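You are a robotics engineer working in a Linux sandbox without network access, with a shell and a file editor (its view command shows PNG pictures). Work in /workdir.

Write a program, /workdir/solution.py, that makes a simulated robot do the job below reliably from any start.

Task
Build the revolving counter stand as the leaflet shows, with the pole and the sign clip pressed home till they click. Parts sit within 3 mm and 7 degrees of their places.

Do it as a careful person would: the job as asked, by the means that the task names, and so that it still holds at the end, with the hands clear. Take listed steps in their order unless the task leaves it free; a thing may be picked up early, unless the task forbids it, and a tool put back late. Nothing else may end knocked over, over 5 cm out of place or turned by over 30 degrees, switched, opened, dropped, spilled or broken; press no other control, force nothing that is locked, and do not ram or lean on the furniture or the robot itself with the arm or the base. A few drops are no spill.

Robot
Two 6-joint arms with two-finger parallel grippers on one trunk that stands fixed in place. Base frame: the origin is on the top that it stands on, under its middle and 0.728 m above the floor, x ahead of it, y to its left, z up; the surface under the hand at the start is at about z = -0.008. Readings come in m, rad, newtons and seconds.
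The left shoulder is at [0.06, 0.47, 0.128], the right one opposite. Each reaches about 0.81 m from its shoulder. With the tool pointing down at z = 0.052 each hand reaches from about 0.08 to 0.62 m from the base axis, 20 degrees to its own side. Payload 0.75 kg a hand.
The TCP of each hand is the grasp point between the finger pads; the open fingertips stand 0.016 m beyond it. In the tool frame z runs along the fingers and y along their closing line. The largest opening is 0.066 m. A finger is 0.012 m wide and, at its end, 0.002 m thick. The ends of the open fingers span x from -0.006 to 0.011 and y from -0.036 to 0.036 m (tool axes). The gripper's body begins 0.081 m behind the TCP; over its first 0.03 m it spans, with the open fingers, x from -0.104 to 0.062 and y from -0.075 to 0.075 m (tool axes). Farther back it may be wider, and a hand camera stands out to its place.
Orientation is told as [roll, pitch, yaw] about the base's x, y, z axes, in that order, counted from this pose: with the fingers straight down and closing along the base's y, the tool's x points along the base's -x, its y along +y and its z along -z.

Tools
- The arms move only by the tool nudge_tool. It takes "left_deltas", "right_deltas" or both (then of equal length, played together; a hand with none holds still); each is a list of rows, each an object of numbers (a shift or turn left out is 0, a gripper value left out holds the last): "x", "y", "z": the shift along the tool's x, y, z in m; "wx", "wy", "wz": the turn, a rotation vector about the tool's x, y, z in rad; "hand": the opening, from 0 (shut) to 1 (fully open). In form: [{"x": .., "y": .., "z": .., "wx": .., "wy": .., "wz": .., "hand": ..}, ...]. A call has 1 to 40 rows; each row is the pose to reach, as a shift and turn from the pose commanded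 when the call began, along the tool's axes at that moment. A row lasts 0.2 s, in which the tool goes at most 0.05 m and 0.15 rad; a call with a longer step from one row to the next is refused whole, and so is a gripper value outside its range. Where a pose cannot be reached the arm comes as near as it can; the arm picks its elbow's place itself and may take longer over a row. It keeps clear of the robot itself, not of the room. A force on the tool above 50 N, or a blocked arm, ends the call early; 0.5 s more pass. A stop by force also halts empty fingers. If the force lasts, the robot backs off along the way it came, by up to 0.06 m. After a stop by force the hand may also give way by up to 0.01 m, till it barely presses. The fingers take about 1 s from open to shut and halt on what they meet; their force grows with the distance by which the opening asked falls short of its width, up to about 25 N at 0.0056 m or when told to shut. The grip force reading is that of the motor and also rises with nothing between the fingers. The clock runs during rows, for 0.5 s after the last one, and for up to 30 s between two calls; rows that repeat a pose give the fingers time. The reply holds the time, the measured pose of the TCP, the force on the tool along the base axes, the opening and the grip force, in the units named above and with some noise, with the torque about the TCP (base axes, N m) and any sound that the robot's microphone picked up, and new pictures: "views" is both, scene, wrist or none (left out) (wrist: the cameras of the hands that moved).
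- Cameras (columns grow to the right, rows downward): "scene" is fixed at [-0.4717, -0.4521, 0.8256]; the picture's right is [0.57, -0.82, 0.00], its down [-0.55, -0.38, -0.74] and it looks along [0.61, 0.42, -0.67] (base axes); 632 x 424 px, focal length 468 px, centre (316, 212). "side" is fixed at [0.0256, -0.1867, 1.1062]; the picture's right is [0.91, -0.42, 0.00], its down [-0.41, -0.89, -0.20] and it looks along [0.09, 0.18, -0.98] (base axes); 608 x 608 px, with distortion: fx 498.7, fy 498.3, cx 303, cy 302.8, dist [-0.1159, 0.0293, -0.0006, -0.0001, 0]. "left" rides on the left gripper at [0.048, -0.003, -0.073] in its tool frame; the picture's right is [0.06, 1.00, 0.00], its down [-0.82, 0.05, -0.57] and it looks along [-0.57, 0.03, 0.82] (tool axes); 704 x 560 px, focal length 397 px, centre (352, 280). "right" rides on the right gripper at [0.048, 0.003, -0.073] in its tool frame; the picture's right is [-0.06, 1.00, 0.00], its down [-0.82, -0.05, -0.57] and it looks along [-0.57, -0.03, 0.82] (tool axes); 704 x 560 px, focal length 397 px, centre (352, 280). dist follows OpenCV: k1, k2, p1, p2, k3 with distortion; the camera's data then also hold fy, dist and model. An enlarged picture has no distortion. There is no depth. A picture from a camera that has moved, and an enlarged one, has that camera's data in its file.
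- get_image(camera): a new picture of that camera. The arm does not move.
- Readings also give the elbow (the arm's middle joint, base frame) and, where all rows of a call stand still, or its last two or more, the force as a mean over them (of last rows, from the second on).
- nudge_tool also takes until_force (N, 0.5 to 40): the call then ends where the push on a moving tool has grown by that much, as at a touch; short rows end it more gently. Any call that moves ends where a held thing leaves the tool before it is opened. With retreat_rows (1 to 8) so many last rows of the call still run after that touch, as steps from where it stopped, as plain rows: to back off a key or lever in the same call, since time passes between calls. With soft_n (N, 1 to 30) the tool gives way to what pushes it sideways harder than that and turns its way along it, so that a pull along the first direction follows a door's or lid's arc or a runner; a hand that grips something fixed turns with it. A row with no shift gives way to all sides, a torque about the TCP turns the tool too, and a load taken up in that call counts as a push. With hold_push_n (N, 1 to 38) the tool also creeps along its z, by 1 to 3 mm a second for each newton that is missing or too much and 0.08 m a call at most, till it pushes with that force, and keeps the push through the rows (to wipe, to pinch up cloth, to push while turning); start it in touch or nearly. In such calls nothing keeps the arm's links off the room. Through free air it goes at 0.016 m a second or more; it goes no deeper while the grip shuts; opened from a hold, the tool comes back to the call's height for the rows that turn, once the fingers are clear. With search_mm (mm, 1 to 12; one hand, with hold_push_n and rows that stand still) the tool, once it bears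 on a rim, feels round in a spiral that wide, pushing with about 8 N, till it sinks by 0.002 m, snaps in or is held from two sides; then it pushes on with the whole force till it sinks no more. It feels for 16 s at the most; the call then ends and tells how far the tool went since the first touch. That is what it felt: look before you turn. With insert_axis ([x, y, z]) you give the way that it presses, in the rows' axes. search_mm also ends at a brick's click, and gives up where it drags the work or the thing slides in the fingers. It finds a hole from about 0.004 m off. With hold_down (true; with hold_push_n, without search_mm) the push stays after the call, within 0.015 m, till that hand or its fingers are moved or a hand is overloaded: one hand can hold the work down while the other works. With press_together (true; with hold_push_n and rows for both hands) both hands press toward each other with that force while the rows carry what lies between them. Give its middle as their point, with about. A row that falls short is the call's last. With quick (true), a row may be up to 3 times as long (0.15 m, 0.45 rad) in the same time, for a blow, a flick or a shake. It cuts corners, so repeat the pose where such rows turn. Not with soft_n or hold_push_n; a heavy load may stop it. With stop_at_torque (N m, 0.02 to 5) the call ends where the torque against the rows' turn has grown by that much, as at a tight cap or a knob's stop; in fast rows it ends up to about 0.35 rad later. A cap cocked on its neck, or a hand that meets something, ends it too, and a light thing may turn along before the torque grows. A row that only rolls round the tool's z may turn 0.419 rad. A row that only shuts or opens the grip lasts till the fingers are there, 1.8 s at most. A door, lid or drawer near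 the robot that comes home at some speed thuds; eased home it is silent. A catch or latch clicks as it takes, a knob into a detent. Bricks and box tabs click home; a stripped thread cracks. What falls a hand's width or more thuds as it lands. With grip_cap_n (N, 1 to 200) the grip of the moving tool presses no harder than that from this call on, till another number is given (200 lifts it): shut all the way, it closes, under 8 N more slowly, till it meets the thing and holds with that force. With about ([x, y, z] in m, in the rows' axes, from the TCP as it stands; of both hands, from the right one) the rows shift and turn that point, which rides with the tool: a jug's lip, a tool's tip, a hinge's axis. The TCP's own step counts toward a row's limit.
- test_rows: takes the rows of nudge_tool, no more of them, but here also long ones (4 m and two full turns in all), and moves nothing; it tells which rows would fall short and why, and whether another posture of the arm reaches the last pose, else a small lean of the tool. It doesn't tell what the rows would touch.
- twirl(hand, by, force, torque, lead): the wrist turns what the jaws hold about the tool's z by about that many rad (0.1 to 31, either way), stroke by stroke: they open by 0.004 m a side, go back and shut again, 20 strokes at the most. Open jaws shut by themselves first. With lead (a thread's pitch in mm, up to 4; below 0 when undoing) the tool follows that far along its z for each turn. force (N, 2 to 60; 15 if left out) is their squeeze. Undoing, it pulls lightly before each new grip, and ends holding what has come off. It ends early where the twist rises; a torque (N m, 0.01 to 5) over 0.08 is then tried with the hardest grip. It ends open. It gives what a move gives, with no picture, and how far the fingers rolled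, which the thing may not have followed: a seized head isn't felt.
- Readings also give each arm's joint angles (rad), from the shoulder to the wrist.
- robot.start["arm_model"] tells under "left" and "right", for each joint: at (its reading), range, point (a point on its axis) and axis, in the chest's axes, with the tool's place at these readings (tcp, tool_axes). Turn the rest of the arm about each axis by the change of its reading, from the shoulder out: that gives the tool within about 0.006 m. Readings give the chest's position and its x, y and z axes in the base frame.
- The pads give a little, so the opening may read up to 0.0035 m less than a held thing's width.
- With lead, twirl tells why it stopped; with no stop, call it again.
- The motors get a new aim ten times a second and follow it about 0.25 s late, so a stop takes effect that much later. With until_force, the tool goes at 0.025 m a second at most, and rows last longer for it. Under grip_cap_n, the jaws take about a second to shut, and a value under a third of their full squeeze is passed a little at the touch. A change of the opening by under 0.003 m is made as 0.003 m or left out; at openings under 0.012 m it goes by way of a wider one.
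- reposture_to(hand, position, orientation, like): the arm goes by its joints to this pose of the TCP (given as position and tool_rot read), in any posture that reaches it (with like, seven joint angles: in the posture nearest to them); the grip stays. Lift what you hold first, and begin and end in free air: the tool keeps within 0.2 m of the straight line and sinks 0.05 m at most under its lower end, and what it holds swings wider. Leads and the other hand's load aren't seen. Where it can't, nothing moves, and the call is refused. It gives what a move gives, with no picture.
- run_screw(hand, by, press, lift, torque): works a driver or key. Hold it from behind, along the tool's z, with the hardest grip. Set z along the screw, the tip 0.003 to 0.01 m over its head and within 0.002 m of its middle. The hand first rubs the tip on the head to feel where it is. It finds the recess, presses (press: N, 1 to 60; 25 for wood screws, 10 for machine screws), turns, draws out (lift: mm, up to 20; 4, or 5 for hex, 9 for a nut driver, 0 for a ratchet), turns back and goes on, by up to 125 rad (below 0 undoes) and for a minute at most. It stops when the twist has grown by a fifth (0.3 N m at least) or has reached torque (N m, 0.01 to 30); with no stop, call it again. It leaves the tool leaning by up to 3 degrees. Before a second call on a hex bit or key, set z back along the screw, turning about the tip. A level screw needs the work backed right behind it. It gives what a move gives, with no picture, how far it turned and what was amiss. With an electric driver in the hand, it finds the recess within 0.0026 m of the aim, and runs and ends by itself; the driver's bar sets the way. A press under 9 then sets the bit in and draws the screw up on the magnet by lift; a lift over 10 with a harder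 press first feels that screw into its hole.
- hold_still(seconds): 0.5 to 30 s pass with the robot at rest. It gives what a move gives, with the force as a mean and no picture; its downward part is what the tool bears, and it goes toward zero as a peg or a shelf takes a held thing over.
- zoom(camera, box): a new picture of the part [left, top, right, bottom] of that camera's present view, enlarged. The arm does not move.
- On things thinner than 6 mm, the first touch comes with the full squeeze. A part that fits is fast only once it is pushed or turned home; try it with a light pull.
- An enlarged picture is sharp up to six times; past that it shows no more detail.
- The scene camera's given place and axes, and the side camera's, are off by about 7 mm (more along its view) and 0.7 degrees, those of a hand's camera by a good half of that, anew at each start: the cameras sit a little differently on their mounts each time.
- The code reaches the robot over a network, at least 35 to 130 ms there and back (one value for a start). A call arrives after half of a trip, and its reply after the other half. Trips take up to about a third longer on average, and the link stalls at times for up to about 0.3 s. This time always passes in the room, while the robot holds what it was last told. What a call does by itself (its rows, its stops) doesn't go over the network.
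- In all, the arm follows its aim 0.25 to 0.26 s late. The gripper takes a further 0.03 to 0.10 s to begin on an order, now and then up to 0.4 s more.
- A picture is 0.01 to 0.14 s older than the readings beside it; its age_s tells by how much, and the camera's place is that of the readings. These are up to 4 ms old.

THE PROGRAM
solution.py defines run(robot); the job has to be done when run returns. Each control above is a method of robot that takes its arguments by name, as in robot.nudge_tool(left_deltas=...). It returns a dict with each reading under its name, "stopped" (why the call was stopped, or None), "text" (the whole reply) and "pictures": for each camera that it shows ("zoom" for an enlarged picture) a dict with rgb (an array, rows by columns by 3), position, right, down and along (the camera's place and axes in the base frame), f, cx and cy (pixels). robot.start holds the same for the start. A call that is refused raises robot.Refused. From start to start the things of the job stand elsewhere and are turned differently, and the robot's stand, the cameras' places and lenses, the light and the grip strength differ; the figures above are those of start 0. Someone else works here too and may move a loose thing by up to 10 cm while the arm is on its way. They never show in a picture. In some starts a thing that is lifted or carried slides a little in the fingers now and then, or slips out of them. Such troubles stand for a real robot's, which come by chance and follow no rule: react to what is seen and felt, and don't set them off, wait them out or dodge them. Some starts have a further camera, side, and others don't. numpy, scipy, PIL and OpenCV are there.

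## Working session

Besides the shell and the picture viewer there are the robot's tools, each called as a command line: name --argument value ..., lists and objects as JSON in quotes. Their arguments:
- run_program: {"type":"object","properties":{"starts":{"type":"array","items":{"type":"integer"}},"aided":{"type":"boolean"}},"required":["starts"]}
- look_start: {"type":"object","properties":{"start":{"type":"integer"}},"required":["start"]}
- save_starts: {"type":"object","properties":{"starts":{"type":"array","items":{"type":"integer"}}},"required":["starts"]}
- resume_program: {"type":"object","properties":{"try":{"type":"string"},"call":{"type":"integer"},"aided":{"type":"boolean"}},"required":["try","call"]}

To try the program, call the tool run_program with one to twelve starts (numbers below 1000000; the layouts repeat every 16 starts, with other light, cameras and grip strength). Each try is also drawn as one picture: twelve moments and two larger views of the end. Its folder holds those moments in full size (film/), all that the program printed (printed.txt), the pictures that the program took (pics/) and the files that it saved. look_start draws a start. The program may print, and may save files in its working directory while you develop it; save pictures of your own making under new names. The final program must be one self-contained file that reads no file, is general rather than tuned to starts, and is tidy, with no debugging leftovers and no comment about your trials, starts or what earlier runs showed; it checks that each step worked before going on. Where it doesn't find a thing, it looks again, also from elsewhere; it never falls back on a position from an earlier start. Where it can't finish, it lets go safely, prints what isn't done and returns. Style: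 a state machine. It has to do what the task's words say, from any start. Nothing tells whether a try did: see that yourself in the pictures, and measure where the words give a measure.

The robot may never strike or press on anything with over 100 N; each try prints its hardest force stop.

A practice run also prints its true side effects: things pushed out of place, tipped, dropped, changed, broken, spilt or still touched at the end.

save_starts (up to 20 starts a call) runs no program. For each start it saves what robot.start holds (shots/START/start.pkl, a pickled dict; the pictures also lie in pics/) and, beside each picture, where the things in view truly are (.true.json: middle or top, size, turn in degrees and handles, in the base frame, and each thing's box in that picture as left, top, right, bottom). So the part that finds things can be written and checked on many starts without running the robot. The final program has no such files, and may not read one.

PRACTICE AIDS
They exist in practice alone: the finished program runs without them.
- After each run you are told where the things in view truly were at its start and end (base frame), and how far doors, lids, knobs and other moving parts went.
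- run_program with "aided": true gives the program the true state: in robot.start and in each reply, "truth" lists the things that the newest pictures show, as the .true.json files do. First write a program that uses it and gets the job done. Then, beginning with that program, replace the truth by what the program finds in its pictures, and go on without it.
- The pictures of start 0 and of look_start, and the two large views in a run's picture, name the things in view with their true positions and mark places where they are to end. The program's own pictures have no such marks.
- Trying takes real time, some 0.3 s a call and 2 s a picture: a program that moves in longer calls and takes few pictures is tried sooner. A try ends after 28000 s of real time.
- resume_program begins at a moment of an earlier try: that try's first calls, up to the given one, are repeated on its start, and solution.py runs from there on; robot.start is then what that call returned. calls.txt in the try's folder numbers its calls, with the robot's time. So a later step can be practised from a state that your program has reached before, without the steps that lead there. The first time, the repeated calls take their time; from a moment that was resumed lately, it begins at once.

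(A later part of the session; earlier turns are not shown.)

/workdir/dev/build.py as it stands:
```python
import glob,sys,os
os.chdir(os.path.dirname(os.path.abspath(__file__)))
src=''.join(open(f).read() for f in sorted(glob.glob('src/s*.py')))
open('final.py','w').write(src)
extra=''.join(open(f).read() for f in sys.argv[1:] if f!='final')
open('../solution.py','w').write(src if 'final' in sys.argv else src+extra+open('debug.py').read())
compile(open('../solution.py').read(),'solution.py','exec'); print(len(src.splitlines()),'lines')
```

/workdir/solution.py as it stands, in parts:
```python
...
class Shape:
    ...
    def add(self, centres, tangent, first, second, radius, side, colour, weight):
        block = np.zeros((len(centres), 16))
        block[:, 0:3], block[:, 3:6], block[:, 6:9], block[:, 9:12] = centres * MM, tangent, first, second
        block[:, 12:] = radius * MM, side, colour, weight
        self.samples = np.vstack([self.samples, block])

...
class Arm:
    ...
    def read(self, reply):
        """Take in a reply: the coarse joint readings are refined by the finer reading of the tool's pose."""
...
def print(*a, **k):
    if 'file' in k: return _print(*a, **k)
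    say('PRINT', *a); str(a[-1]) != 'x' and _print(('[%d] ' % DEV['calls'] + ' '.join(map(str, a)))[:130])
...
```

```bash
cd /workdir/dev && cat src/s55_arm.py src/s60_plan.py src/s68_grips.py
```

```text
# ---------------------------------------------------------------- driving a soft arm

FULL_OPENING = 0.066
FIRM_PUSH = 6.0
LEAST_BEND = 0.06
SLIP = np.array([2.6, 4.0, 4.5, 7.5, 6.0, 4.5]) * 1e-3
SCATTER = np.array([1.2, 2.0, 2.0, 2.0, 2.2, 2.0]) * 1e-3
STIFFNESS = np.array([270.0, 270.0, 230.0, 70.0, 110.0, 35.0])
PLAY = np.array([1.0, 1.2, 1.2, 2.0, 2.0, 2.5]) * 1e-3


def straddled(origin, commands):
    """Aims that keep off a straight wrist, where the robot loses its way, and pass it with that joint alone."""
    result = []
    for before, after in zip([origin] + commands, commands):
        bend, middle = np.copysign(LEAST_BEND, after[4]), (before + after) / 2
        if before[4] * after[4] < 0:
            result += [np.r_[middle[:4], each, middle[5]] for each in (-bend, bend)]
        result.append(np.r_[after[:4], max(after[4], bend, key=abs), after[5]])
    return result


class Setback(Exception):
    """A step did not work out."""


class Link:
    """The robot's controls, with refusals turned into setbacks.

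    clicked: whether something was heard to click
    synchronised: the arms whose commanded pose is known; a stop changes that of both
    """

    def __init__(self, robot):
        self.robot, self.start, self.clicked, self.synchronised = robot, robot.start, False, set()

    def call(self, control, **arguments):
        try:
            reply = getattr(self.robot, control)(**arguments)
        except self.robot.Refused as refusal:
            raise Setback(f"{control} was refused: {refusal}") from None
        self.clicked |= any(sound in str(reply.get("heard")) for sound in ("click", "snap"))
        if reply.get("stopped"):
            self.synchronised.clear()
        return reply


class Arm:
    """One arm. Postures are the links' true angles: the motors' readings plus errors that the filter learns."""

    def __init__(self, link, side, belief):
        self.link, self.side, self.belief, self.chain = link, side, belief, Chain(link.start, side)
        self.slot, self.terms = belief.enrol(self, 18), np.zeros((3, 6))
        belief.reset(self.slot, np.diag(np.r_[np.full(6, 1.8 * DEG), np.array([0, 1.5, 1.5, 12, 12, 0]) * 1e-3,
                                              PLAY] ** 2))
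        self.motors = self.command = self.held = self.kind = None
        self.learned = np.zeros((3, 6))
        self.read(link.start)
        self.camera = Camera(self)

    # the arm as a member of the filter

    def errors(self, q):
        return self.terms[0] + self.terms[1] * self.chain.weight_torque(q) + self.terms[2]

    def correct(self, change):
        self.terms = self.terms + change.reshape(3, 6)

    @property
    def posture(self):
        return self.motors + self.errors(self.motors)

    @property
    def pose(self):
        return self.chain.pose(self.posture)

    def motion(self, point):
        slope, jacobian = np.zeros((6, len(self.belief.cov))), self.chain.jacobian(self.posture, point)
        slope[:, self.slot] = np.hstack([jacobian, jacobian * self.chain.weight_torque(self.motors), jacobian])
        return slope

    def loosen(self, times, kept=1.0):
        """Allow for new errors of the joints, and forget a share of the old ones."""
        play, cov = slice(self.slot.stop - 6, self.slot.stop), self.belief.cov
        self.terms = self.terms * [[1], [1], [kept]]
        cov[play, :] *= kept
        cov[:, play] *= kept
        cov[play, play] += np.diag(PLAY * times) ** 2

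    def read(self, reply):
        """Take in a reply: the coarse joint readings are refined by the finer reading of the tool's pose."""
        side = self.side
        q = np.array(reply[side + "_joint angles"])[self.chain.slots] * self.chain.signs
        told = frame(Rotation.from_euler("xyz", reply[side + "_tool_rot"]).as_matrix() @ TOOL_DOWN,
                     reply[side + "_position"])
        pose, trust = self.chain.pose(q), np.array([5, 5, 5, 0.5, 0.5, 0.5]) ** 2
        jacobian = self.chain.jacobian(q, pose[:3, 3])
        q = q + np.linalg.solve(jacobian.T * trust @ jacobian + np.eye(6), jacobian.T * trust @ gap(told, pose))
        if self.motors is not None:
            kept = np.exp(-np.abs(q - self.motors).sum() / 1.5)
            self.loosen(np.sqrt(1 - kept ** 2), kept)
        self.motors, self.opening = q, reply[side + "_width"]
        self.force = np.array(reply[side + "_contact_force"])

    # moving

    def lag(self, q, way):
        """How far a motor's aim must lead for it to come to rest at q, moving the given way (or not at all)."""
        torque = self.chain.weight_torque(q)
        sag = np.array([0, -2.86, -1.47, -7.5, -2.6, 0]) * torque
        friction = np.array([2.9, 7.55, 6.24, 2.6, 5.4, 3.7]) + np.array([0, 1.37, 0.4, 0, 0, 0]) * np.abs(torque)
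        return (sag + way * friction) * 1e-3 + self.learned[way.astype(int), np.arange(6)]

    def synchronise(self):
        """Give the motors an aim that is known, right where the arm stands."""
        command = self.motors + self.lag(self.motors, np.zeros(6))
        pose, like = self.chain.pose(command), np.zeros(7)
        like[self.chain.slots] = command * self.chain.signs
        turn = Rotation.from_matrix(pose[:3, :3] @ TOOL_DOWN).as_euler("xyz")
        self.read(self.link.call("reposture_to", hand=self.side, position=pose[:3, 3].tolist(),
                                 orientation=turn.tolist(), like=like.tolist()))
        self.command = command
        self.link.synchronised.add(self)

    def send(self, commands, opening=None):
        """Play aims for the motors, one a row, with rows put in where a step would be too long."""
        queue = []
        for before, after in zip([self.command] + list(commands), commands):
            step = gap(self.chain.pose(after), self.chain.pose(before))
            count = int(max(np.linalg.norm(step[:3]) / 0.045, np.linalg.norm(step[3:]) / 0.135)) + 1
            queue += list(np.linspace(before, after, count + 1)[1:])
        while queue:
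            origin, rows = inv(self.chain.pose(self.command)), []
            while queue and len(rows) < 40:
                step = gap(origin @ self.chain.pose(queue[0]), np.eye(4))
                if np.linalg.norm(step[3:]) > 2.8:
                    break
                rows.append(dict(zip(("x", "y", "z", "wx", "wy", "wz"), step.tolist())))
                if opening is not None:
                    rows[-1]["hand"] = min(opening / FULL_OPENING, 1.0)
                last = queue.pop(0)
            reply = self.link.call("nudge_tool", **{self.side + "_deltas": rows})
            self.read(reply)
            self.command = last
            if reply["stopped"] or "out of reach" in reply["text"] or np.abs(last - self.motors).max() > 0.5:
                self.command = self.motors
                self.link.synchronised.discard(self)
                if "now the measured one" not in reply["text"]:
                    self.synchronise()
                raise Setback(f"the {self.side} arm was {reply['stopped'] or 'short of its aim'}")

    def learn(self, way, before):
        """After a free move, check that the arm has followed, and learn the friction from where it came to rest."""
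        rest = self.command - self.motors - self.lag(self.motors, way)
        astray = gap(self.chain.pose(self.motors + rest), self.chain.pose(self.motors))
        if np.linalg.norm(astray[:3]) > 0.021 or np.linalg.norm(astray[3:]) > 3.2 * DEG:
            self.link.synchronised.clear()
            self.synchronise()
            raise Setback(f"the {self.side} arm was off its aim")
        stuck = np.abs(self.motors - before) < 1.2e-3
        change = np.clip(np.where(stuck, way * 1e-3, 0.3 * rest), -2e-3, 2e-3) * np.abs(way)
        self.learned[way.astype(int), np.arange(6)] += change
        self.learned[1:] = np.clip(self.learned[1:], -8e-3, 8e-3)
        self.learned[0] = self.learned[1:].mean(0)

    def follow(self, postures, opening=None, free=True):
        """Go through postures, one a row, leading each joint by its friction."""
        before = anchor = self.motors
        way, commands = np.zeros(6), []
        for posture in postures:
            q = posture - self.errors(posture - self.terms[0])
            going = (np.abs(q - anchor) > 0.6 * SLIP) | ((q - anchor) * way > 0)
            way, anchor = np.where(going, np.sign(q - anchor), way), np.where(going, q, anchor)
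            commands.append(anchor + self.lag(q, way))
        self.send(straddled(self.command, commands), opening)
        if free:
            self.learn(way * (np.abs(anchor - before) > 3 * SLIP), before)

    def travel(self, corners, opening=None, pace=0.032):
        """Go through postures along straight lines in the joints, easing in and out."""
        if self not in self.link.synchronised:
            self.synchronise()
        corners = [self.posture] + list(corners)
        dense = np.vstack([np.linspace(a, b, 25)[:-1] for a, b in zip(corners, corners[1:])] + [corners[-1]])
        steps = np.diff(dense, axis=0)
        axes, _, _, tcp = self.chain.links(dense)
        turns = np.linalg.norm(np.diff(axes[5], axis=0), axis=(1, 2)) / np.sqrt(2)
        effort = np.max([np.linalg.norm(np.diff(tcp, axis=0), axis=1) / pace, turns / 0.12,
                         np.abs(steps).max(1) / 0.16], 0)
        clock = np.r_[0, np.cumsum(effort + 1e-9)]
        count = int(clock[-1]) + 3
        rate = np.minimum(np.minimum(np.arange(count) + 1, count - np.arange(count)), 3)
        times = np.cumsum(rate) / rate.sum() * clock[-1]
        self.follow(np.array([np.interp(times, clock, column) for column in dense.T]).T, opening)

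    def reach(self, poses, near=None):
        """The postures within the joints' stops that come nearest to tool poses in a row."""
        return np.clip(self.chain.solve_path(poses, near), self.chain.low + self.terms[0] + 0.03,
                       self.chain.high + self.terms[0] - 0.03)

    def glide(self, goal, pace=0.012, free=True):
        """Take the tool to a pose along a straight line."""
        start = self.pose
        step = gap(goal, start)
        count = int(max(np.linalg.norm(step[:3]) / pace, np.linalg.norm(step[3:]) / 0.1)) + 1
        poses = [stepped(start, step * k / count) for k in range(1, count + 1)]
        self.follow(self.reach(poses, self.posture), free=free)

    def miss(self, goal, point):
        """The step that a point on the tool, and the tool's turn, still have to make."""
        pose = self.pose
        return np.r_[apply(goal, point) - apply(pose, point), rotvec(goal[:3, :3] @ pose[:3, :3].T)]

    def nudge(self, goal, point, tolerance, push=0.0, free=True):
        """One small step toward a pose. Joints break loose in jumps, so only those move that are worth the risk.

        push: a force straight down; a firm one is let up again within the call
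        """
        q, where = self.motors, apply(self.pose, point)
        jacobian = self.chain.jacobian(self.posture, where)
        scaled, miss = tolerance @ jacobian, tolerance @ self.miss(goal, point)
        best, lowest = None, np.inf
        for code in range(1, 64):
            chosen = np.array([code >> k & 1 for k in range(6)], bool)
            step, loose = np.zeros(6), chosen.copy()
            while loose.any():
                step[loose] = 0
                step[loose] = np.linalg.solve(scaled[:, loose].T @ scaled[:, loose] + 900 * np.eye(loose.sum()),
                                              scaled[:, loose].T @ (miss - scaled @ step))
                k = np.argmin(np.where(loose, np.abs(step) / SLIP, np.inf))
                if abs(step[k]) >= SLIP[k]:
                    break
                step[k], loose[k] = np.copysign(SLIP[k], step[k]), False
            cost = np.sum((miss - scaled @ step) ** 2) + 0.5 * np.sum((scaled * SCATTER * chosen) ** 2)
            if cost < lowest:
                best, lowest = step, cost
        load = jacobian[:3].T @ (-EZ * push) / STIFFNESS
        way = np.sign(np.where((best == 0) & (np.abs(load) > SLIP), load, best))
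        aim = q + best + self.lag(q + best, way)
        self.send([aim + load * share for share in ((0.6, 1, 1, 1, 1, 0) if push > FIRM_PUSH else (1,))])
        if free:
            self.learn(way, q)

    def settle(self, goal, point, tolerance, tries=8):
        """Nudge until the pose is met within the tolerances, which widen a little with each try."""
        for k in range(tries):
            if np.abs(tolerance @ self.miss(goal, point)).max() < 1 + 0.6 * k / tries:
                return
            self.nudge(goal, point, tolerance)

    def fingers(self, opening):
        self.send([self.command], opening)


# ---------------------------------------------------------------- keeping clear

def lump(pose, centre, half, radius):
    """A rounded box as an obstacle."""
    return pose[:3, :3], apply(pose, centre), np.array(half, float), radius


def bar(a, b, radius):
    a, b = np.array(a, float), np.array(b, float)
    return lump(frame(turn_onto(EZ, b - a), (a + b) / 2), (0, 0, 0), EZ * np.linalg.norm(b - a) / 2, radius)


def hand_balls(opening):
    """Balls (x, y, z, radius) that enclose the gripper in the tool's frame."""
    balls = [(0, 0, -200, 42), (0, 0, -165, 38), (0, 0, -130, 38), (-78, 0, -108, 33), (-42, 0, -115, 33),
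             (51, 0, -80, 14), (32, 0, -100, 24), (0, 50, -100, 28), (0, -50, -100, 28)]
    balls += [(x, y, -90, 15) for x, y in product((-9, 9), (-66, 66))]
    for back, radius in ((76, 24), (50, 17), (30, 12), (15, 8), (4, 5)):
        balls += [(3.4 - 0.07 * back, side * (opening / MM / 2 + 1 + 0.26 * back), 16 - back, radius)
                  for side in (-1, 1)]
    return np.array(balls) * MM


def load_balls(kind, local, scale):
    """Balls that enclose a held thing, in the tool's frame."""
    balls = []
    for centre, half, radius in kind.bulk:
        spans = [np.linspace(-h, h, 1 + int(np.ceil(2 * h / 0.024))) if h > 0.004 else [0] for h in half]
        points = centre + np.stack(np.meshgrid(*spans), -1).reshape(-1, 3)
        balls.append(np.c_[apply(local, points * scale), np.full(len(points), radius + 0.002)])
    return np.vstack(balls)


def arm_balls(chain, postures, balls):
    """The centres of the balls of the arm's links and of the given ones on the tool, and all their radii."""
    axes, elbow, wrist, tcp = chain.links(postures)
    links = [elbow + (wrist - elbow) * share for share in (0, 0.2, 0.4, 0.6, 0.8)]
    centres = np.concatenate([np.stack(links, -2), tcp[..., None, :] + balls[:, :3] @ np.swapaxes(axes[5], -1, -2)], -2)
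    return centres, np.r_[0.05, 0.04, 0.035, 0.04, 0.04, balls[:, 3]]


class Space:
    """The room as one arm has to keep clear of it, with given balls on its tool."""

    def __init__(self, chain, balls, obstacles, floor):
        self.chain, self.balls, self.obstacles, self.floor = chain, balls, obstacles, floor

    def clearance(self, postures):
        centres, radii = arm_balls(self.chain, np.asarray(postures), self.balls)
        least = centres[..., 2] - self.floor
        for axes, centre, half, radius in self.obstacles:
            beyond = np.maximum(np.abs((centres - centre) @ axes) - half, 0)
            least = np.minimum(least, np.sqrt(np.einsum("...i,...i", beyond, beyond)) - radius)
        return (least - radii).min(-1)

    def route(self, start, goal, random, margin=0.025):
        """Postures to pass on a clear way to the goal: the shortest of many tried, with up to two corners."""
        ends = np.clip(self.clearance([start, goal]) - 0.003, None, margin)
        weights = np.array([0.4, 0.4, 0.35, 0.1, 0.15, 0.05])

        def shortfall(routes, samples):
            shares = np.linspace(0, 1, samples)[:, None]
            postures = routes[:, :-1, None] * (1 - shares) + routes[:, 1:, None] * shares
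            needed = np.minimum(ends[0] + 0.25 * np.linalg.norm((postures - start) * weights, axis=-1),
                                ends[1] + 0.25 * np.linalg.norm((postures - goal) * weights, axis=-1))
            return (np.minimum(needed, margin) - self.clearance(postures)).max((1, 2))

        for shares, width in (([], 0), ([0.5], 0.2), ([0.25, 0.75], 0.2), ([0.15, 0.85], 0.35), ([0.1, 0.9], 0.6)):
            count = 400 if shares else 1
            corners = (start + np.outer(shares, goal - start)
                       + random.standard_normal((count, len(shares), 6)) * width * [0.8, 1, 1, 0.5, 0.8, 0.5])
            corners = np.clip(corners, np.maximum(self.chain.low + 0.08, [-9, -9, 0.6, -9, -9, -9]),
                              self.chain.high - 0.08)
            routes = np.concatenate([np.tile(start, (count, 1, 1)), corners, np.tile(goal, (count, 1, 1))], 1)
            routes = routes[np.argsort(np.linalg.norm(np.diff(routes, axis=1) * weights, axis=2).sum(1))]
            for batch in np.array_split(routes, 1 + count // 50):
                for route in batch[shortfall(batch, 7) < 0]:
                    if shortfall(route[None], 60)[0] < 0:
                        return route[1:]
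        raise Setback("no clear way was found")


# ---------------------------------------------------------------- how each part is held and where it goes

FINGERTIP = np.array([3.4, 0, 16]) * MM

Grip = namedtuple("Grip", "pose pivot width opening cost")


class Hold(namedtuple("Hold", "point bite width gap azimuth tilts cost", defaults=(0,))):
    """A family of grips; lengths in millimetres at nominal size, angles in degrees.

    point, bite: the point of the part that is gripped, and how far the fingertips reach past it
    width, gap: the width that is gripped, and the room that the open fingers leave on each side
    azimuth, tilts: the fingers' lean in the part's frame, best tilt first
    """


class Method:
    """How a part is handled; lengths in millimetres at nominal size, angles in degrees.

    holds: the ways to grip it
    hover: where the hand first looks at the part from, as a shift in the tool's axes
    base, seat: the kind that takes the part, and the part's place on it
    tip, travel: the point that goes in first, and its way from the mouth to the seat
    shift, turn: how exactly the part has to be lined up over the mouth, in its own axes
    probe: the steps in which the mouth is felt for
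    play: how far the part may lie from its seat once it is let go, as a shift and a turn
    """

    def __init__(self, holds, base, seat, travel, shift, turn, probe, play, hover=(0, 0, -45), tip=(0, 0, 0),
                 clicks=False):
        self.hover, self.seat, self.tip, self.probe = np.array([hover, seat, tip, (*probe, 0)]) * MM
        self.holds, self.base, self.travel, self.clicks = holds, base, travel * MM, clicks
        self.shift, self.turn, self.play = np.array(shift), np.array(turn), spread(*play)

    def grips(self, scale):
        """Each grip, up to the part's symmetry, with the tool's pose in the part's frame."""
        for hold in self.holds:
            pivot, width = FINGERTIP - EZ * hold.bite * MM, hold.width * MM * scale
            for rank, tilt in enumerate(hold.tilts):
                axes = tool_axes(hold.azimuth * DEG, tilt * DEG)
                yield Grip(frame(axes, np.array(hold.point) * MM * scale - axes @ pivot), pivot, width,
                           min(width + 2 * hold.gap * MM, FULL_OPENING), hold.cost + 0.5 * rank)


METHODS = {
    POLE: Method([Hold((0, 0, SHOULDER + 11), bite=6, width=14, gap=20, azimuth=0, tilts=(3, 10, 18, 26))],
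                 base=FOOT, seat=(0, 0, BOSS_TOP - SPIGOT), travel=SPIGOT, hover=(45, 0, -35), clicks=True,
                 shift=(0.7, 0.7, 2), turn=(0.8, 0.8, 10), probe=(1.8, 1.8), play=((0.3, 0.3, 0.7), (0.3, 0.3, 0))),
    RING: Method([Hold((0, 0, 8), bite=4.5, width=32, gap=9, azimuth=0, tilts=(22, 12, 32, 2, 40, -10, -22))],
                 base=POLE, seat=(0, 0, SHOULDER), travel=POLE_TOP - SHOULDER,
                 shift=(0.8, 0.8, 2), turn=(1, 1, 10), probe=(1.5, 1.5), play=((0.3, 0.3, 1), (0.7, 0.7, 0))),
    HUB: Method([Hold((-21.5, 0, 16), bite=6, width=20.8, gap=8, azimuth=0, tilts=(22, 30, 14, 38)),
                 Hold((-25.5, 0, 19.5), bite=6, width=20.8, gap=8, azimuth=0, tilts=(6, -4, -14, -22), cost=3),
                 Hold((-21.5, 0, 16), bite=6, width=20.8, gap=8, azimuth=180, tilts=(-38, -44, -50), cost=8),
                 Hold((-21.5, 0, 10), bite=6, width=20.8, gap=8, azimuth=180, tilts=(-132, -126, -138), cost=20)],
                base=POLE, seat=(0, 0, SHOULDER + RING_HEIGHT), travel=POLE_TOP - SHOULDER - RING_HEIGHT,
                hover=(0, 0, -50),
                shift=(0.8, 0.8, 2), turn=(0.7, 0.7, 5), probe=(1.5, 1.5), play=((0.3, 0.3, 1), (0.7, 0.7, 3))),
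    HOOK: Method([Hold((0.5, 0, 10), bite=5, width=18, gap=7, azimuth=180, tilts=(32, 40, 48, 24, 55, 17, 10))],
                 base=HUB, seat=(POCKET, 0, HUB_HEIGHT), travel=TANG, tip=(0, 0, -TANG),
                 shift=(0.5, 0.5, 1.2), turn=(1, 1, 1.2), probe=(0.8, 0.8), play=((0.3, 0.3, 1), (1.5, 1.5, 1))),
    CLIP: Method([Hold((0, 0, 31), bite=5, width=11, gap=9, azimuth=0, tilts=(40, 48, 32, 55, 24, 60, 12, 0, -15)),
                  Hold((0, 0, 29), bite=5, width=44, gap=9, azimuth=90, tilts=(25, 40, 10, 52, -10), cost=8)],
                 base=POLE, seat=(0, 0, POLE_TOP - CLIP_BORE), travel=CLIP_BORE, clicks=True,
                 shift=(0.8, 0.8, 2), turn=(0.8, 0.8, 2), probe=(1.6, 1.6), play=((0.3, 0.3, 1), (0.7, 0.7, 2))),
    CARD: Method([Hold((-40, 0, 35), bite=8, width=2.5, gap=12, azimuth=0, tilts=(55, 48, 62, 40, 30))],
                 base=CLIP, seat=(0, 0, SLOT_FLOOR), travel=CLIP_TOP - SLOT_FLOOR,
                 shift=(0.6, 0.35, 1.2), turn=(1, 1, 0.6), probe=(0, 0.7), play=((2, 0.3, 1), (2, 0.7, 0.7))),
}
RIGHT_HANDED = (HOOK, CLIP, CARD)


def symmetries(kind):
    period = kind.period or 15 * DEG
    return np.arange(0, 2 * np.pi - 0.01, period)
```

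```bash
cd /workdir/dev && sed -n 1,330p src/s70_job.py
```

```text
# ---------------------------------------------------------------- the job

COUNTS = {FOOT: 1, HUB: 1, RING: 1, HOOK: 4, CLIP: 1, CARD: 1, BLOCK: 1}
STEPS = (POLE, RING, HUB, HOOK, HOOK, HOOK, HOOK, CLIP, CARD)
OVERVIEWS = ((0.21, 75, 0, -14), (0.27, 80, 0, 0), (0.29, 55, -55, 0), (0.30, 60, 85, 0), (0.33, 75, 0, 16))
FURTHER_VIEWS = ((0.23, 95, 0, -24), (0.23, 45, 0, -24), (0.34, 90, -40, -8), (0.36, 62, 0, -14), (0.26, 30, 40, -5),
                 (0.36, 75, 60, -10), (0.40, 72, -70, 0))
ROUGH = gauge(np.eye(3), 1.2, 1.5)
PUSH_RADIUS = 75.0
PATIENCE = 10
SEARCHES = 7
DETOUR = 9.0


def cheapest(options):
    return min(options, key=lambda option: option[0])


class Job:
    """The state machine: each state is a method that does one thing, checks it and returns the next state."""

    def __init__(self, robot):
        self.link = Link(robot)
        self.scene, self.random = Scene(self.link), np.random.default_rng(2)
        self.fitted, self.views, self.tried, self.setbacks, self.searches = [], [], [], 0, 0
        self.arm = self.part = self.method = self.grip = self.base = self.berth = None
        self.origin = self.clear = self.offset = self.cameras = self.unchecked = self.pushed = None

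    def run(self):
        state = self.rise
        while state:
            try:
                state = state()
            except (Setback, np.linalg.LinAlgError) as setback:
                print("Setback:", setback)
                self.setbacks += 1
                state = (self.recover if self.setbacks < PATIENCE else
                         self.give_up if self.setbacks < PATIENCE + 3 else None)
        undone = [kind.name for kind in STEPS[len(self.fitted):]]
        print("Not fitted: " + ", ".join(undone) if undone else "The stand is built.")

    @property
    def scale(self):
        return self.scene.belief.scale

    # moving about

    def go(self, arm, tool, opening=None):
        space = self.scene.space(arm, max(arm.opening, opening or 0))
        arm.travel(space.route(arm.posture, arm.reach([tool])[0], self.random), opening)

    def overview(self, arm, radius, bearing, swing, tilt):
        """A tool pose high over the table; the angles count in degrees toward the robot's middle."""
        inward = -np.sign(arm.chain.shoulder[1]) * DEG
        position = arm.chain.shoulder * [1, 1, 0] + radius * flat(bearing * inward) + EZ * (UNSEEN_HEIGHT + 0.055)
        return frame(tool_axes((bearing + swing) * inward, tilt * DEG), position)

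    def park(self, arm):
        tool = self.overview(arm, 0.2, 50, 0, 0)
        if np.abs(gap(tool, arm.pose) * [4, 4, 4, 1, 1, 1]).max() > 0.15:
            self.go(arm, tool, None if arm.held else FULL_OPENING)

    def hovering(self, tool):
        """Where the hand looks from before it goes to a grip, and where it withdraws to."""
        return shifted(tool, tool[:3, :3] @ self.method.hover + EZ * 0.012)

    # planning

    def awkwardness(self, arm, space, poses, margin=0.0):
        """A cost of going through tool poses; endless where one is out of reach or too near to something."""
        postures = arm.chain.solve_path(poses)
        slack = arm.chain.slack(postures, arm.terms[0])
        clearance = space.clearance(postures).min() - margin if slack > 0.02 else -1
        if clearance < 0:
            return np.inf
        return 0.3 * (postures[0][3] ** 2 + postures[0][5] ** 2) + 0.25 / slack + 0.01 / (clearance + 0.003)

    def detour(self):
        """What it costs to set the part down on the way and grip it anew."""
        return DETOUR if self.part.kind in (RING, HUB, CLIP) else np.inf

    def grips(self, arm):
        """All grips on the part, cheapest first, with what it costs to put it in so or else to set it down between."""
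        options = []
        for grip in self.method.grips(self.scale):
            placing = min(self.choose_seat(arm, inv(grip.pose), grip.opening)[0], self.detour())
            for turn in symmetries(self.part.kind):
                pose = upright((0, 0, 0), turn) @ grip.pose
                failures = sum(np.allclose(pose[:3, :3], other.pose[:3, :3], atol=0.1) for other in self.tried)
                options.append((grip.cost + failures + placing, grip._replace(pose=pose)))
        return sorted(options, key=lambda option: option[0])

    def choose_grip(self, arm, grips, pose):
        """The cost and the least awkward of the grips on the part at a pose."""
        skip, best = self.part.lineage() + (self.fitted if self.part.parent is self.base else []), (np.inf, None)
        for cost, grip in grips:
            if cost < best[0]:
                tool, space = pose @ grip.pose, self.scene.space(arm, grip.opening, skip, 0.015)
                cost += self.awkwardness(arm, space, [self.hovering(tool), tool], -0.0015 * self.setbacks)
                best = cheapest([best, (cost, grip)])
        return best

    def choose_spot(self):
        """The cost and the berth of a free spot on the table from which the held part can be gripped anew."""
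        scene, arm, part = self.scene, self.arm, self.part
        space, spots = scene.space(arm, self.grip.opening, sink=0.025), []
        for _, lie in product(range(500), [ORIGIN] + ON_END * (part.kind is HUB)):
            x, y, yaw = self.random.uniform([0.02, -0.3, -np.pi], [0.34, 0.3, np.pi])
            pose = scene.table.pose @ upright((x, y, 0), yaw) @ sized(lie, self.scale)
            tool = pose @ inv(part.local)
            cost = self.awkwardness(arm, space, [shifted(tool, EZ * 0.04), tool, self.hovering(tool)], 0.01)
            if cost < np.inf:
                spots.append((cost + DETOUR * (lie is not ORIGIN), pose))
        grips = [(each, self.grips(each)) for each in scene.arms]
        options = [(cost + min(self.choose_grip(*choice, pose)[0] for choice in grips), scene.resting(pose, part.kind))
                   for cost, pose in spots[:80]]
        return cheapest(options + [(np.inf, None)])

    def facing(self, arm):
        """The heading from the stand to an arm."""
        return heading(arm.chain.shoulder - self.base.pose[:3, 3])

    def hooks(self):
        return [thing for thing in self.fitted if thing.kind is HOOK]

    def free_pockets(self):
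        taken = [heading(hook.local[:3, 0]) for hook in self.hooks()]
        return [turn for turn in symmetries(HUB) if all(abs(wrap(turn - other)) > 0.7 for other in taken)]

    def hub_turn(self):
        """The least turn of the hub that makes a free pocket face the arm; forward where that is as good."""
        yaw = heading(self.base.pose[:3, 0])
        return min((wrap(self.facing(self.arm) - yaw - turn) for turn in self.free_pockets()),
                   key=lambda angle: abs(angle - 0.5))

    def choose_seat(self, arm, local, opening):
        """The cost and berth of the best seat for the part, held so; hub and clip are lined up for what follows."""
        scene, kind, base = self.scene, self.part.kind, self.base.pose
        if local[2, 2] > 0:
            return np.inf, None
        turns = self.free_pockets() if kind is HOOK else symmetries(kind)
        if kind in (HUB, CLIP):
            line = self.facing(scene.arms[1])
            if kind is CLIP:
                line += wrap(heading(scene.of(HUB)[0].pose[:3, 0]) - line, HUB.period)
            turns = turns + line - heading(base[:3, 0])
        space, options = scene.space(arm, opening, self.base.lineage() + self.fitted + [self.part]), []
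        slack = self.method.play / 9 + spread(0, (0, 0, 3 if kind is HUB else 0))
        for turn in turns:
            seat = upright((0, 0, 0), turn) @ upright(self.method.seat * self.scale)
            tool = base @ seat @ inv(local)
            path = [shifted(tool, EZ * (self.travel() + 0.03)), tool, self.hovering(tool)]
            options.append((self.awkwardness(arm, space, path), Berth(self.base, seat, self.method.play, slack)))
        return cheapest(options)

    def pushing(self, hook, tilt):
        """Tool poses in which the shut fingers come down behind a fitted hook, push the hub round by it and rise."""
        angle, start, radius = self.hub_turn(), heading(hook.pose[:3, 0]), PUSH_RADIUS * MM * self.scale
        behind, axes = np.sign(angle) / radius, tool_axes(self.facing(self.arm) + np.pi, tilt)
        bearings = np.linspace(start - 0.024 * behind, start + angle - 0.01 * behind, 3 + int(abs(angle) / 0.11))
        path = [(bearings[0], 0.06)] + [(bearing, 0) for bearing in bearings]
        path += [(bearings[-1] - 0.008 * behind, back) for back in (0.003, 0.02, 0.04, 0.06)]
        centre = apply(self.base.pose, EZ * HUB_HEIGHT * MM * self.scale) - axes @ FINGERTIP
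        return [frame(axes, centre + radius * flat(bearing) - back * axes[:, 2]) for bearing, back in path]

    def stand_by(self):
        """Bring the free hand to where its camera sees the held part and its seat from the side."""
        arm, target = self.scene.other(self.arm), self.focus() + EZ * 0.015
        coming = self.arm.reach([self.aim(0)[0], self.hovering(self.aim(0)[0])], self.arm.posture)
        space, options = self.scene.space(arm, FULL_OPENING, coming=coming), []
        for bearing in np.arange(0, 360, 12) * DEG:
            aside = abs(flat(bearing) @ self.arm.pose[:3, 1])
            for slope, distance in product(np.array([20, 35, 50]) * DEG, (0.21, 0.26, 0.32) if aside > 0.55 else ()):
                axes = tool_axes(bearing, 65 * DEG - slope)
                eye = target - distance * (flat(bearing) * np.cos(slope) - EZ * np.sin(slope))
                tool = frame(axes, eye - axes @ arm.camera.local[:3, 3])
                options.append((self.awkwardness(arm, space, [tool], 0.03) + 8 * distance + slope - 2 * aside, tool))
        cost, tool = cheapest(options)
        self.cameras = [self.arm.camera]
        if cost < np.inf:
            self.go(arm, tool, FULL_OPENING)
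            self.cameras.insert(0, arm.camera)

    # the held part and its seat

    def tip(self):
        """Where the part's leading point is."""
        return apply(self.part.pose, self.method.tip * self.scale)

    def travel(self):
        return self.method.travel * self.scale

    def place(self):
        """The pose in which the part is to be let go."""
        return self.berth.parent.pose @ self.berth.local

    def mouth(self):
        """Where the part's leading point enters its base."""
        return apply(self.place(), self.method.tip * self.scale + EZ * self.travel())

    def focus(self):
        """Where the cameras look: at the mouth, or so far above it that the whole card shows."""
        return self.mouth() + EZ * (0.025 if self.part.kind is CARD else 0)

    def height(self):
        """How high the part's leading point stands over its place."""
        return (self.tip() - apply(self.place(), self.method.tip * self.scale)) @ self.berth.parent.pose[:3, 2]

    def aim(self, height):
        """The tool pose that holds the part so high over its place, the part's tip on the tool, and the tolerances."""
        place = shifted(self.place(), self.berth.parent.pose[:3, 2] * height)
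        return (place @ upright(self.offset) @ inv(self.part.local),
                apply(self.part.local, self.method.tip * self.scale),
                gauge(place[:3, :3], self.method.shift, self.method.turn))

    def hold(self):
        """Take the part to ride with the tool, squared and centred by the fingers."""
        arm, part, pivot = self.arm, self.part, self.grip.pivot
        local = inv(arm.pose) @ part.pose
        normal = local[:3, :3] @ self.grip.pose[:3, 1]
        if part.kind.period == 0:
            normal = unit(EY - local[:3, 2] * local[1, 2])
        local = frame(turn_onto(normal, EY), pivot) @ shifted(local, -pivot)
        local[1, 3] -= apply(local @ self.grip.pose, pivot)[1]
        lever, free = local[:3, 3] - pivot, np.diag([1, 0, 1, 0, 1, 0])
        doubt = free @ carried_spread(self.scene.belief.doubt(part, arm), -lever) @ free
        part.attach(arm, local, carried_spread(doubt + spread((0.7, 0.2, 0.7), (0.4, 0.6, 0.5)), lever),
                    carried_spread(spread((1, 0.1, 1), (0.3, 2, 0.3)), lever))
        arm.held = part

    def sight_part(self, views):
        """Look for the held part, also as it would lie had it slid or turned between the fingers.

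        The last view is the hand's own. It shows the card edge on, so it only adds to what another view has found.
        """
        part, pivot = self.part, self.grip.pivot
        if part.kind is CARD and len(views) == 1:
            return self.holding()
        if part.kind is POLE:
            slides, turns = [part.local[:3, 2] * slide for slide in range(14, -72, -14)], (0,)
        else:
            ways = [rot(EY * k * np.pi / 3) @ EZ for k in range(6)]
            lengths, turns = (15, 30) if part.kind is CARD else (15,), (0, 24, -24, 48, -48)
            slides = [np.zeros(3)] + [way * length for length in lengths for way in ways]
        poses = [frame(rot(EY * turn * DEG), pivot + slide * MM) @ shifted(part.local, -pivot)
                 for slide, turn in product(slides, turns)]
        seen = self.scene.sight(views[:-1] if part.kind is CARD else views, part, elsewhere=poses)
        if seen and part.kind is CARD:
            self.scene.sight(views[-1:], part, stirs=(0,))
        return seen

    def holding(self):
        return self.arm.opening > 0.25 * self.grip.width

    def mind_part(self, helpers=()):
        """Check that the part is still held, with the hand's camera and any that help it."""
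        name = self.part.kind.name
        if not self.holding():
            raise Setback(f"the {name} has left the fingers")
        if not self.sight_part([(camera, camera.picture()) for camera in (*helpers, self.arm.camera)]):
            raise Setback(f"the {name} is not seen in the hand")

    def close_ups(self):
        return [(camera, camera.picture(self.focus())) for camera in self.cameras]

    def sight_stand(self, views, stirs=(0, 1, 3)):
        """Sight what of the stand is near the mouth, from the top down; tells whether any of it was seen."""
        near = [thing for thing in self.fitted[::-1] if thing.kind is not HOOK
                and np.linalg.norm(apply(thing.pose, thing.kind.mark) - self.mouth()) < 0.09]
        seen = False
        for thing in near if self.base in near else near + [self.base]:
            seen |= self.scene.sight(views, thing, (0,) if seen else stirs, 0.5 if thing is self.base else 0.65)
        return seen

    def watch(self):
        """Look at the held part and at its base together, with each camera that stands by."""
        part, base = self.part, self.base
        part.loosen(0.1)
        for node in base.lineage():
            node.loosen(0.15)
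        views = self.close_ups()
        if not (self.sight_stand(views)
                or self.sight_stand([(camera, camera.picture()) for camera in self.cameras], (1, 3, 8))):
            base.lineage()[-1].lost = True
            raise Setback(f"the {base.kind.name} is not where it was")
        if not (self.holding() and self.sight_part(views)):
            self.mind_part(self.cameras[:-1])

    def probe(self, attempt, height):
        """Line the part up at a height over its place; later attempts lie on a widening spiral."""
        self.offset = self.method.probe * np.sqrt(max(attempt - 1, 0)) * flat(1.6 + 2.4 * attempt + self.setbacks)
        self.arm.settle(*self.aim(height))

    def descend(self, height):
        """Lower the part in small steps that press lightly at most; tells whether it got down to the height."""
        stalls = 0
        while self.height() > height and stalls < 3:
            before = self.height()
            self.arm.nudge(*self.aim(max(before - 0.004, height - 0.0015)), push=2.5 * stalls, free=False)
            stalls = stalls + 1 if before - self.height() < 0.0012 else 0
        return self.height() <= height

    def look_at_part(self):
        """Look at the part from near by, before it is gripped; only then is it plain which way up the hub is."""
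        scene, part, camera = self.scene, self.part, self.arm.camera
        view = camera.picture()
        if not [scene.sight([(camera, view)], thing) for thing in part.lineage()[::-1]][-1]:
            part.lost = True
            raise Setback(f"the {part.kind.name} is not where it was")
        if part.kind is HUB and part.pose[2, 2] > 0.9 and not scene.shows(camera, view, part, pockets_shape()):
            part.attach(*scene.resting(part.pose @ sized(UPSIDE_DOWN, self.scale), HUB))
            raise Setback("the hub lies upside down")

    # the states: looking over the table

    def rise(self):
        for arm in self.scene.arms:
            raised = arm.posture
            while arm.chain.pose(raised)[2, 3] < UNSEEN_HEIGHT + 0.055:
                raised[1] -= 0.02
            arm.travel([raised])
        self.views = [(arm, view) for arm in self.scene.arms[::-1] for view in OVERVIEWS]
        return self.scan

    def scan(self):
        scene = self.scene
        arm, view = self.views.pop(0)
        self.park(scene.other(arm))
```

```bash
cd /workdir/dev && sed -n 330,620p src/s70_job.py
```

```text
        self.park(scene.other(arm))
        self.go(arm, self.overview(arm, *view), FULL_OPENING)
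        scene.take_stock(arm.camera, COUNTS, max(self.searches, 1))
        if scene.leaflet and not self.missing():
            self.views = []
        return self.choose

    def missing(self):
        """A kind of thing that is not found, if any; after a step's first search only that step's needs count."""
        needed = (FOOT,) + (STEPS[:len(self.fitted) + 1] if self.searches > 1 else STEPS)
        return next((kind for kind in needed if len(self.scene.of(kind)) < needed.count(kind)), None)

    def find(self):
        """Look the table over again; each further search looks from other places and heeds fainter colours."""
        scene, kind = self.scene, self.missing()
        self.searches += 1
        if self.searches > SEARCHES:
            print(f"The {kind.name} is not to be found.")
            return self.give_up
        arms = scene.arms[::-1] if kind in RIGHT_HANDED else scene.arms
        sway = np.array([0.02, 8, 25, 6]) * (self.searches > 1)
        self.views = [(arm, view + self.random.uniform(-sway, sway))
                      for views in (OVERVIEWS, FURTHER_VIEWS) for arm in arms if not arm.held for view in views]
        return self.scan

    def choose(self):
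        scene = self.scene
        if self.unchecked:
            return self.check
        if len(self.fitted) == len(STEPS) or self.setbacks >= PATIENCE:
            return self.finish
        if self.views:
            return self.scan
        if not scene.leaflet:
            scene.place_leaflet()
        if self.missing():
            return self.find
        if self.arm and self.arm.held:
            self.park(scene.other(self.arm))
            return self.carry
        kind = STEPS[len(self.fitted)]
        self.method, self.base = METHODS[kind], scene.of(METHODS[kind].base)[0]
        self.part = max((thing for thing in scene.of(kind) if thing not in self.fitted),
                        key=lambda each: (each.parent is self.base, each.pose[1, 3]))
        self.arm = scene.arms[kind in RIGHT_HANDED]
        return self.choose_hand

    def choose_hand(self):
        """Choose the grip, with the other hand if the usual one would find it hard."""
        scene, options = self.scene, []
        for arm in (self.arm, scene.other(self.arm)):
            self.park(scene.other(arm))
            options.append((*self.choose_grip(arm, self.grips(arm), self.part.pose), arm))
            easy = options[0][0] < DETOUR
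            if self.part.kind is HOOK and self.hooks() and self.part.parent is not self.base:
                if abs(self.hub_turn()) > (30 if easy else 10) * DEG:
                    return self.turn_hub
            if easy:
                break
        cost, grip, arm = cheapest(options)
        if cost == np.inf:
            raise Setback(f"the {self.part.kind.name} is out of reach")
        self.arm, self.grip = arm, grip
        self.park(scene.other(arm))
        return self.approach

    # the states: fitting one part

    def turn_hub(self):
        """Push a fitted hook round with the shut fingers, till a free pocket faces the arm."""
        scene, arm, hub = self.scene, self.arm, self.base
        space = scene.space(arm, 0.0, self.hooks())
        _, hook, tilt = cheapest([(self.awkwardness(arm, space, self.pushing(hook, tilt)) + 2 * tilt, hook, tilt)
                                  for hook, tilt in product(self.hooks(), np.array([20, 32, 42, 52]) * DEG)])
        self.go(arm, self.pushing(hook, tilt)[0], 0.0)
        scene.look(arm.camera, [hub] + self.hooks())
        angle, path = self.hub_turn(), self.pushing(hook, tilt)
        arm.glide(path[1])
        for stretch in (path[2:-4], path[-4:]):
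            arm.follow(arm.reach(stretch, arm.posture))
        hub.local = stepped(hub.local, np.r_[0, 0, 0, EZ * angle])
        hub.loosen(2)
        views = [(arm.camera, arm.camera.picture())]
        turns = [stepped(hub.local, np.r_[0, 0, 0, EZ * turn * DEG]) for turn in (20, -20, 40, -40)]
        if not (scene.sight(views, hub, elsewhere=turns) and scene.sight(views, hook)):
            raise Setback("the hub has not turned as it should")
        self.pushed = hook
        return self.straighten_hook if len(self.free_pockets()) == 1 else self.choose

    def straighten_hook(self):
        """Press lightly on the pushed hook's rod, so that it does not stay wedged askew in its pocket."""
        arm, start = self.arm, self.arm.pose
        spot = apply(self.pushed.pose, EX * (PUSH_RADIUS - POCKET) * MM * self.scale)
        spot[2] = apply(self.base.pose, EZ * (HUB_HEIGHT + 8) * MM * self.scale)[2]
        tool = shifted(start, spot - apply(start, FINGERTIP))
        arm.glide(shifted(tool, EZ * 0.012))
        arm.glide(tool, 0.003, free=False)
        arm.glide(shifted(tool, EZ * 0.045))
        if not self.scene.look(arm.camera, [self.base, self.pushed]):
            raise Setback("the hub is not where it was")
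        return self.choose

    def approach(self):
        self.tried.append(self.grip)
        self.go(self.arm, self.hovering(self.part.pose @ self.grip.pose), self.grip.opening)
        self.look_at_part()
        return self.grasp

    def grasp(self):
        arm, part = self.arm, self.part
        tool = part.pose @ self.grip.pose
        arm.glide(shifted(tool, tool[:3, :3] @ unit(self.method.hover) * 0.018))
        self.look_at_part()
        tool = part.pose @ self.grip.pose
        arm.glide(tool, 0.007)
        arm.settle(tool, FINGERTIP, ROUGH, 5)
        if np.linalg.norm(arm.miss(tool, FINGERTIP)[:3]) > 0.006 + 0.0005 * self.setbacks:
            raise Setback(f"the hand does not get to the {part.kind.name}")
        arm.fingers(0.0)
        if abs(arm.opening + 0.001 - self.grip.width) > min(0.003, 0.45 * self.grip.width):
            raise Setback(f"the fingers missed the {part.kind.name}")
        if part.parent is self.base:
            self.clear = self.mouth()[2] + 0.02
        else:
            self.clear, self.berth = self.tip()[2] + 0.05, None
            self.origin = Berth(part.parent, part.local, 4 * part.slack, part.slack)
        self.hold()
        self.link.clicked = False
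        return self.lift

    def lift(self):
        """Draw the part straight up till it is clear of what it stood in."""
        for _ in range(4):
            rise = self.clear - self.tip()[2]
            if rise < 0.008:
                return self.choose
            self.arm.glide(shifted(self.arm.pose, EZ * rise), 0.008)
            self.mind_part()
        raise Setback(f"the {self.part.kind.name} does not come free")

    def carry(self):
        arm = self.arm
        cost, berth = self.choose_seat(arm, self.part.local, self.grip.opening)
        if cost > self.detour():
            return self.change_grip
        if cost == np.inf:
            raise Setback(f"the place of the {self.part.kind.name} is out of reach")
        self.berth, self.offset = berth, np.zeros(3)
        self.go(arm, self.aim(self.travel() + 0.028)[0])
        self.clear = self.mouth()[2] + 0.025
        self.mind_part()
        self.stand_by()
        self.watch()
        arm.glide(self.aim(self.travel() + 0.008)[0], 0.007)
        return self.enter

    def change_grip(self):
        cost, self.berth = self.choose_spot()
        if cost == np.inf:
            raise Setback(f"there is no room to set the {self.part.kind.name} down")
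        return self.set_down

    def set_down(self):
        self.offset, self.clear = np.zeros(3), self.place()[2, 3] + 0.05
        self.go(self.arm, self.aim(0.04)[0])
        self.sight_part([(self.arm.camera, self.arm.camera.picture())])
        for attempt in range(10):
            self.probe(attempt, 0.035)
            self.descend(-0.012)
            if self.height() < 0.007:
                break
        return self.release

    def enter(self):
        """Put the part's tip into the mouth; where it meets the rim, look again and try a little aside."""
        arm, mouth = self.arm, self.travel()
        self.link.clicked = False
        for attempt in range(10):
            self.watch()
            self.probe(attempt, mouth + 0.003)
            if self.descend(mouth - min(0.01, 0.5 * mouth)):
                return self.lower
            arm.nudge(*self.aim(mouth + 0.005))
        raise Setback(f"the {self.part.kind.name} does not go in")

    def lower(self):
        while self.height() > 0.025:
            before = self.height()
            self.arm.glide(self.aim(before - 0.014)[0], 0.005, free=False)
            if before - self.height() < 0.007:
                break
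        self.descend(-0.003 if self.method.clicks else 0.0012)
        if self.link.clicked and self.method.clicks:
            return self.release
        self.mind_part()
        if self.height() > (0.01 if self.method.clicks else 0.004):
            raise Setback(f"the {self.part.kind.name} is stuck on its way")
        return self.press if self.method.clicks else self.centre_card if self.part.kind is CARD else self.release

    def centre_card(self):
        """Slide the card along the slot to its middle."""
        for _ in range(4):
            if abs((self.tip() - self.mouth()) @ self.place()[:3, 0]) > 0.0006:
                self.arm.nudge(*self.aim(0.0008), free=False)
        return self.release

    def press(self):
        """Press ever harder till the part clicks."""
        for push in (8, 14, 20, 26, 32, 38, 44, 50):
            try:
                self.arm.nudge(*self.aim(self.height() - 0.002), push=push, free=False)
            except Setback as stop:
                print("While pressing,", stop)
            if self.link.clicked:
                return self.release
        raise Setback(f"the {self.part.kind.name} does not click")

    def release(self):
        arm, part = self.arm, self.part
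        arm.send([arm.motors + arm.lag(arm.motors, np.zeros(6))])
        arm.fingers(self.grip.opening)
        part.attach(*self.berth)
        arm.held, self.unchecked = None, part.parent is self.base
        for node in part.lineage()[1:]:
            node.loosen(0.5)
        arm.glide(self.hovering(arm.pose))
        return self.choose

    def check(self):
        """See that the part sits in its place; a part that is not is gripped anew by the states that follow."""
        scene, part, name = self.scene, self.part, self.part.kind.name
        seat = self.berth.local
        higher = [shifted(seat, EZ * height) for height in np.arange(0.004, self.travel() + 0.003, 0.004)]
        views, self.unchecked = self.close_ups(), False
        self.sight_stand(views)
        seen = scene.sight(views, part, elsewhere=higher)
        if not (self.method.clicks and self.link.clicked):
            part.lost = not seen
            if not seen:
                raise Setback(f"the {name} is not seen in its place")
            if self.method.clicks:
                raise Setback(f"the {name} has not clicked")
            if np.abs(gap(part.local, seat)[:3]).max() > 0.0017 + 0.0003 * self.setbacks:
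                raise Setback(f"the {name} does not sit right")
        self.fitted.append(part)
        self.tried, self.setbacks, self.searches = [], 0, 0
        return self.choose

    # the states: setbacks and the end

    def recover(self):
        """Find out what has become of the part, and get the hand clear."""
        scene, arm, part = self.scene, self.arm, self.part
        if not self.grip or self.views:
            return self.choose if self.views or scene.paper else self.rise
        if arm.held:
            if self.method.clicks and self.link.clicked:
                return self.release
            arm.fingers(0.0)
            if self.holding():
                part.loosen(2)
                self.clear = max(self.clear, self.tip()[2] + 0.01)
                return self.put_back if self.setbacks == PATIENCE // 2 else self.lift
            if self.berth and np.linalg.norm((self.tip() - self.mouth())[:2]) < 0.012:
                return self.release
            where, arm.held = part.pose[:3, 3], None
            part.attach(*self.origin)
            part.lost = np.linalg.norm((part.pose[:3, 3] - where)[:2]) > 0.03
        if scene.space(arm, arm.opening).clearance(arm.posture) < 0.012 or arm.pose[2, 3] < 0.05:
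            arm.fingers(max(arm.opening, self.grip.opening))
            arm.glide(self.hovering(arm.pose))
        return self.choose

    def put_back(self):
        """Take the held part back to where it came from."""
        self.arm.glide(shifted(self.arm.pose, EZ * max(self.clear - self.tip()[2], 0)))
        self.park(self.scene.other(self.arm))
        self.berth = self.origin
        return self.set_down

    def give_up(self):
        self.setbacks = max(self.setbacks, PATIENCE)
        return self.put_back if self.arm and self.arm.held else self.finish

    def finish(self):
        for arm in self.scene.arms:
            self.park(arm)


def run(robot):
    Job(robot).run()
```

```bash
cd /workdir/dev && python3 build.py final && cd .. && awk 'length>120{print FILENAME": "FNR": "length}' solution.py; wc -l solution.py; python3 -m pyflakes solution.py 2>&1 | head; python3 - <<'E'
import ast,re,collections
s=open('/workdir/solution.py').read()
t=ast.parse(s)
names=set()
for n in ast.walk(t):
    if isinstance(n,(ast.FunctionDef,ast.ClassDef)): names.add(n.name)
for n in t.body:
    if isinstance(n,ast.Assign):
        for tg in n.targets:
            for m in ast.walk(tg):
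                if isinstance(m,ast.Name): names.add(m.id)
    if isinstance(n,(ast.Import,ast.ImportFrom)):
        for a in n.names: names.add((a.asname or a.name))
w=collections.Counter(re.findall(r'\w+',s))
print([n for n in names if w[n]<2])
print(re.findall(r'.*\b(?:open\(|pickle|truth|debug|TODO).*',s))
E
```

```text
2231 lines
2231 solution.py
python3.13: No module named pyflakes
[]
[]
```

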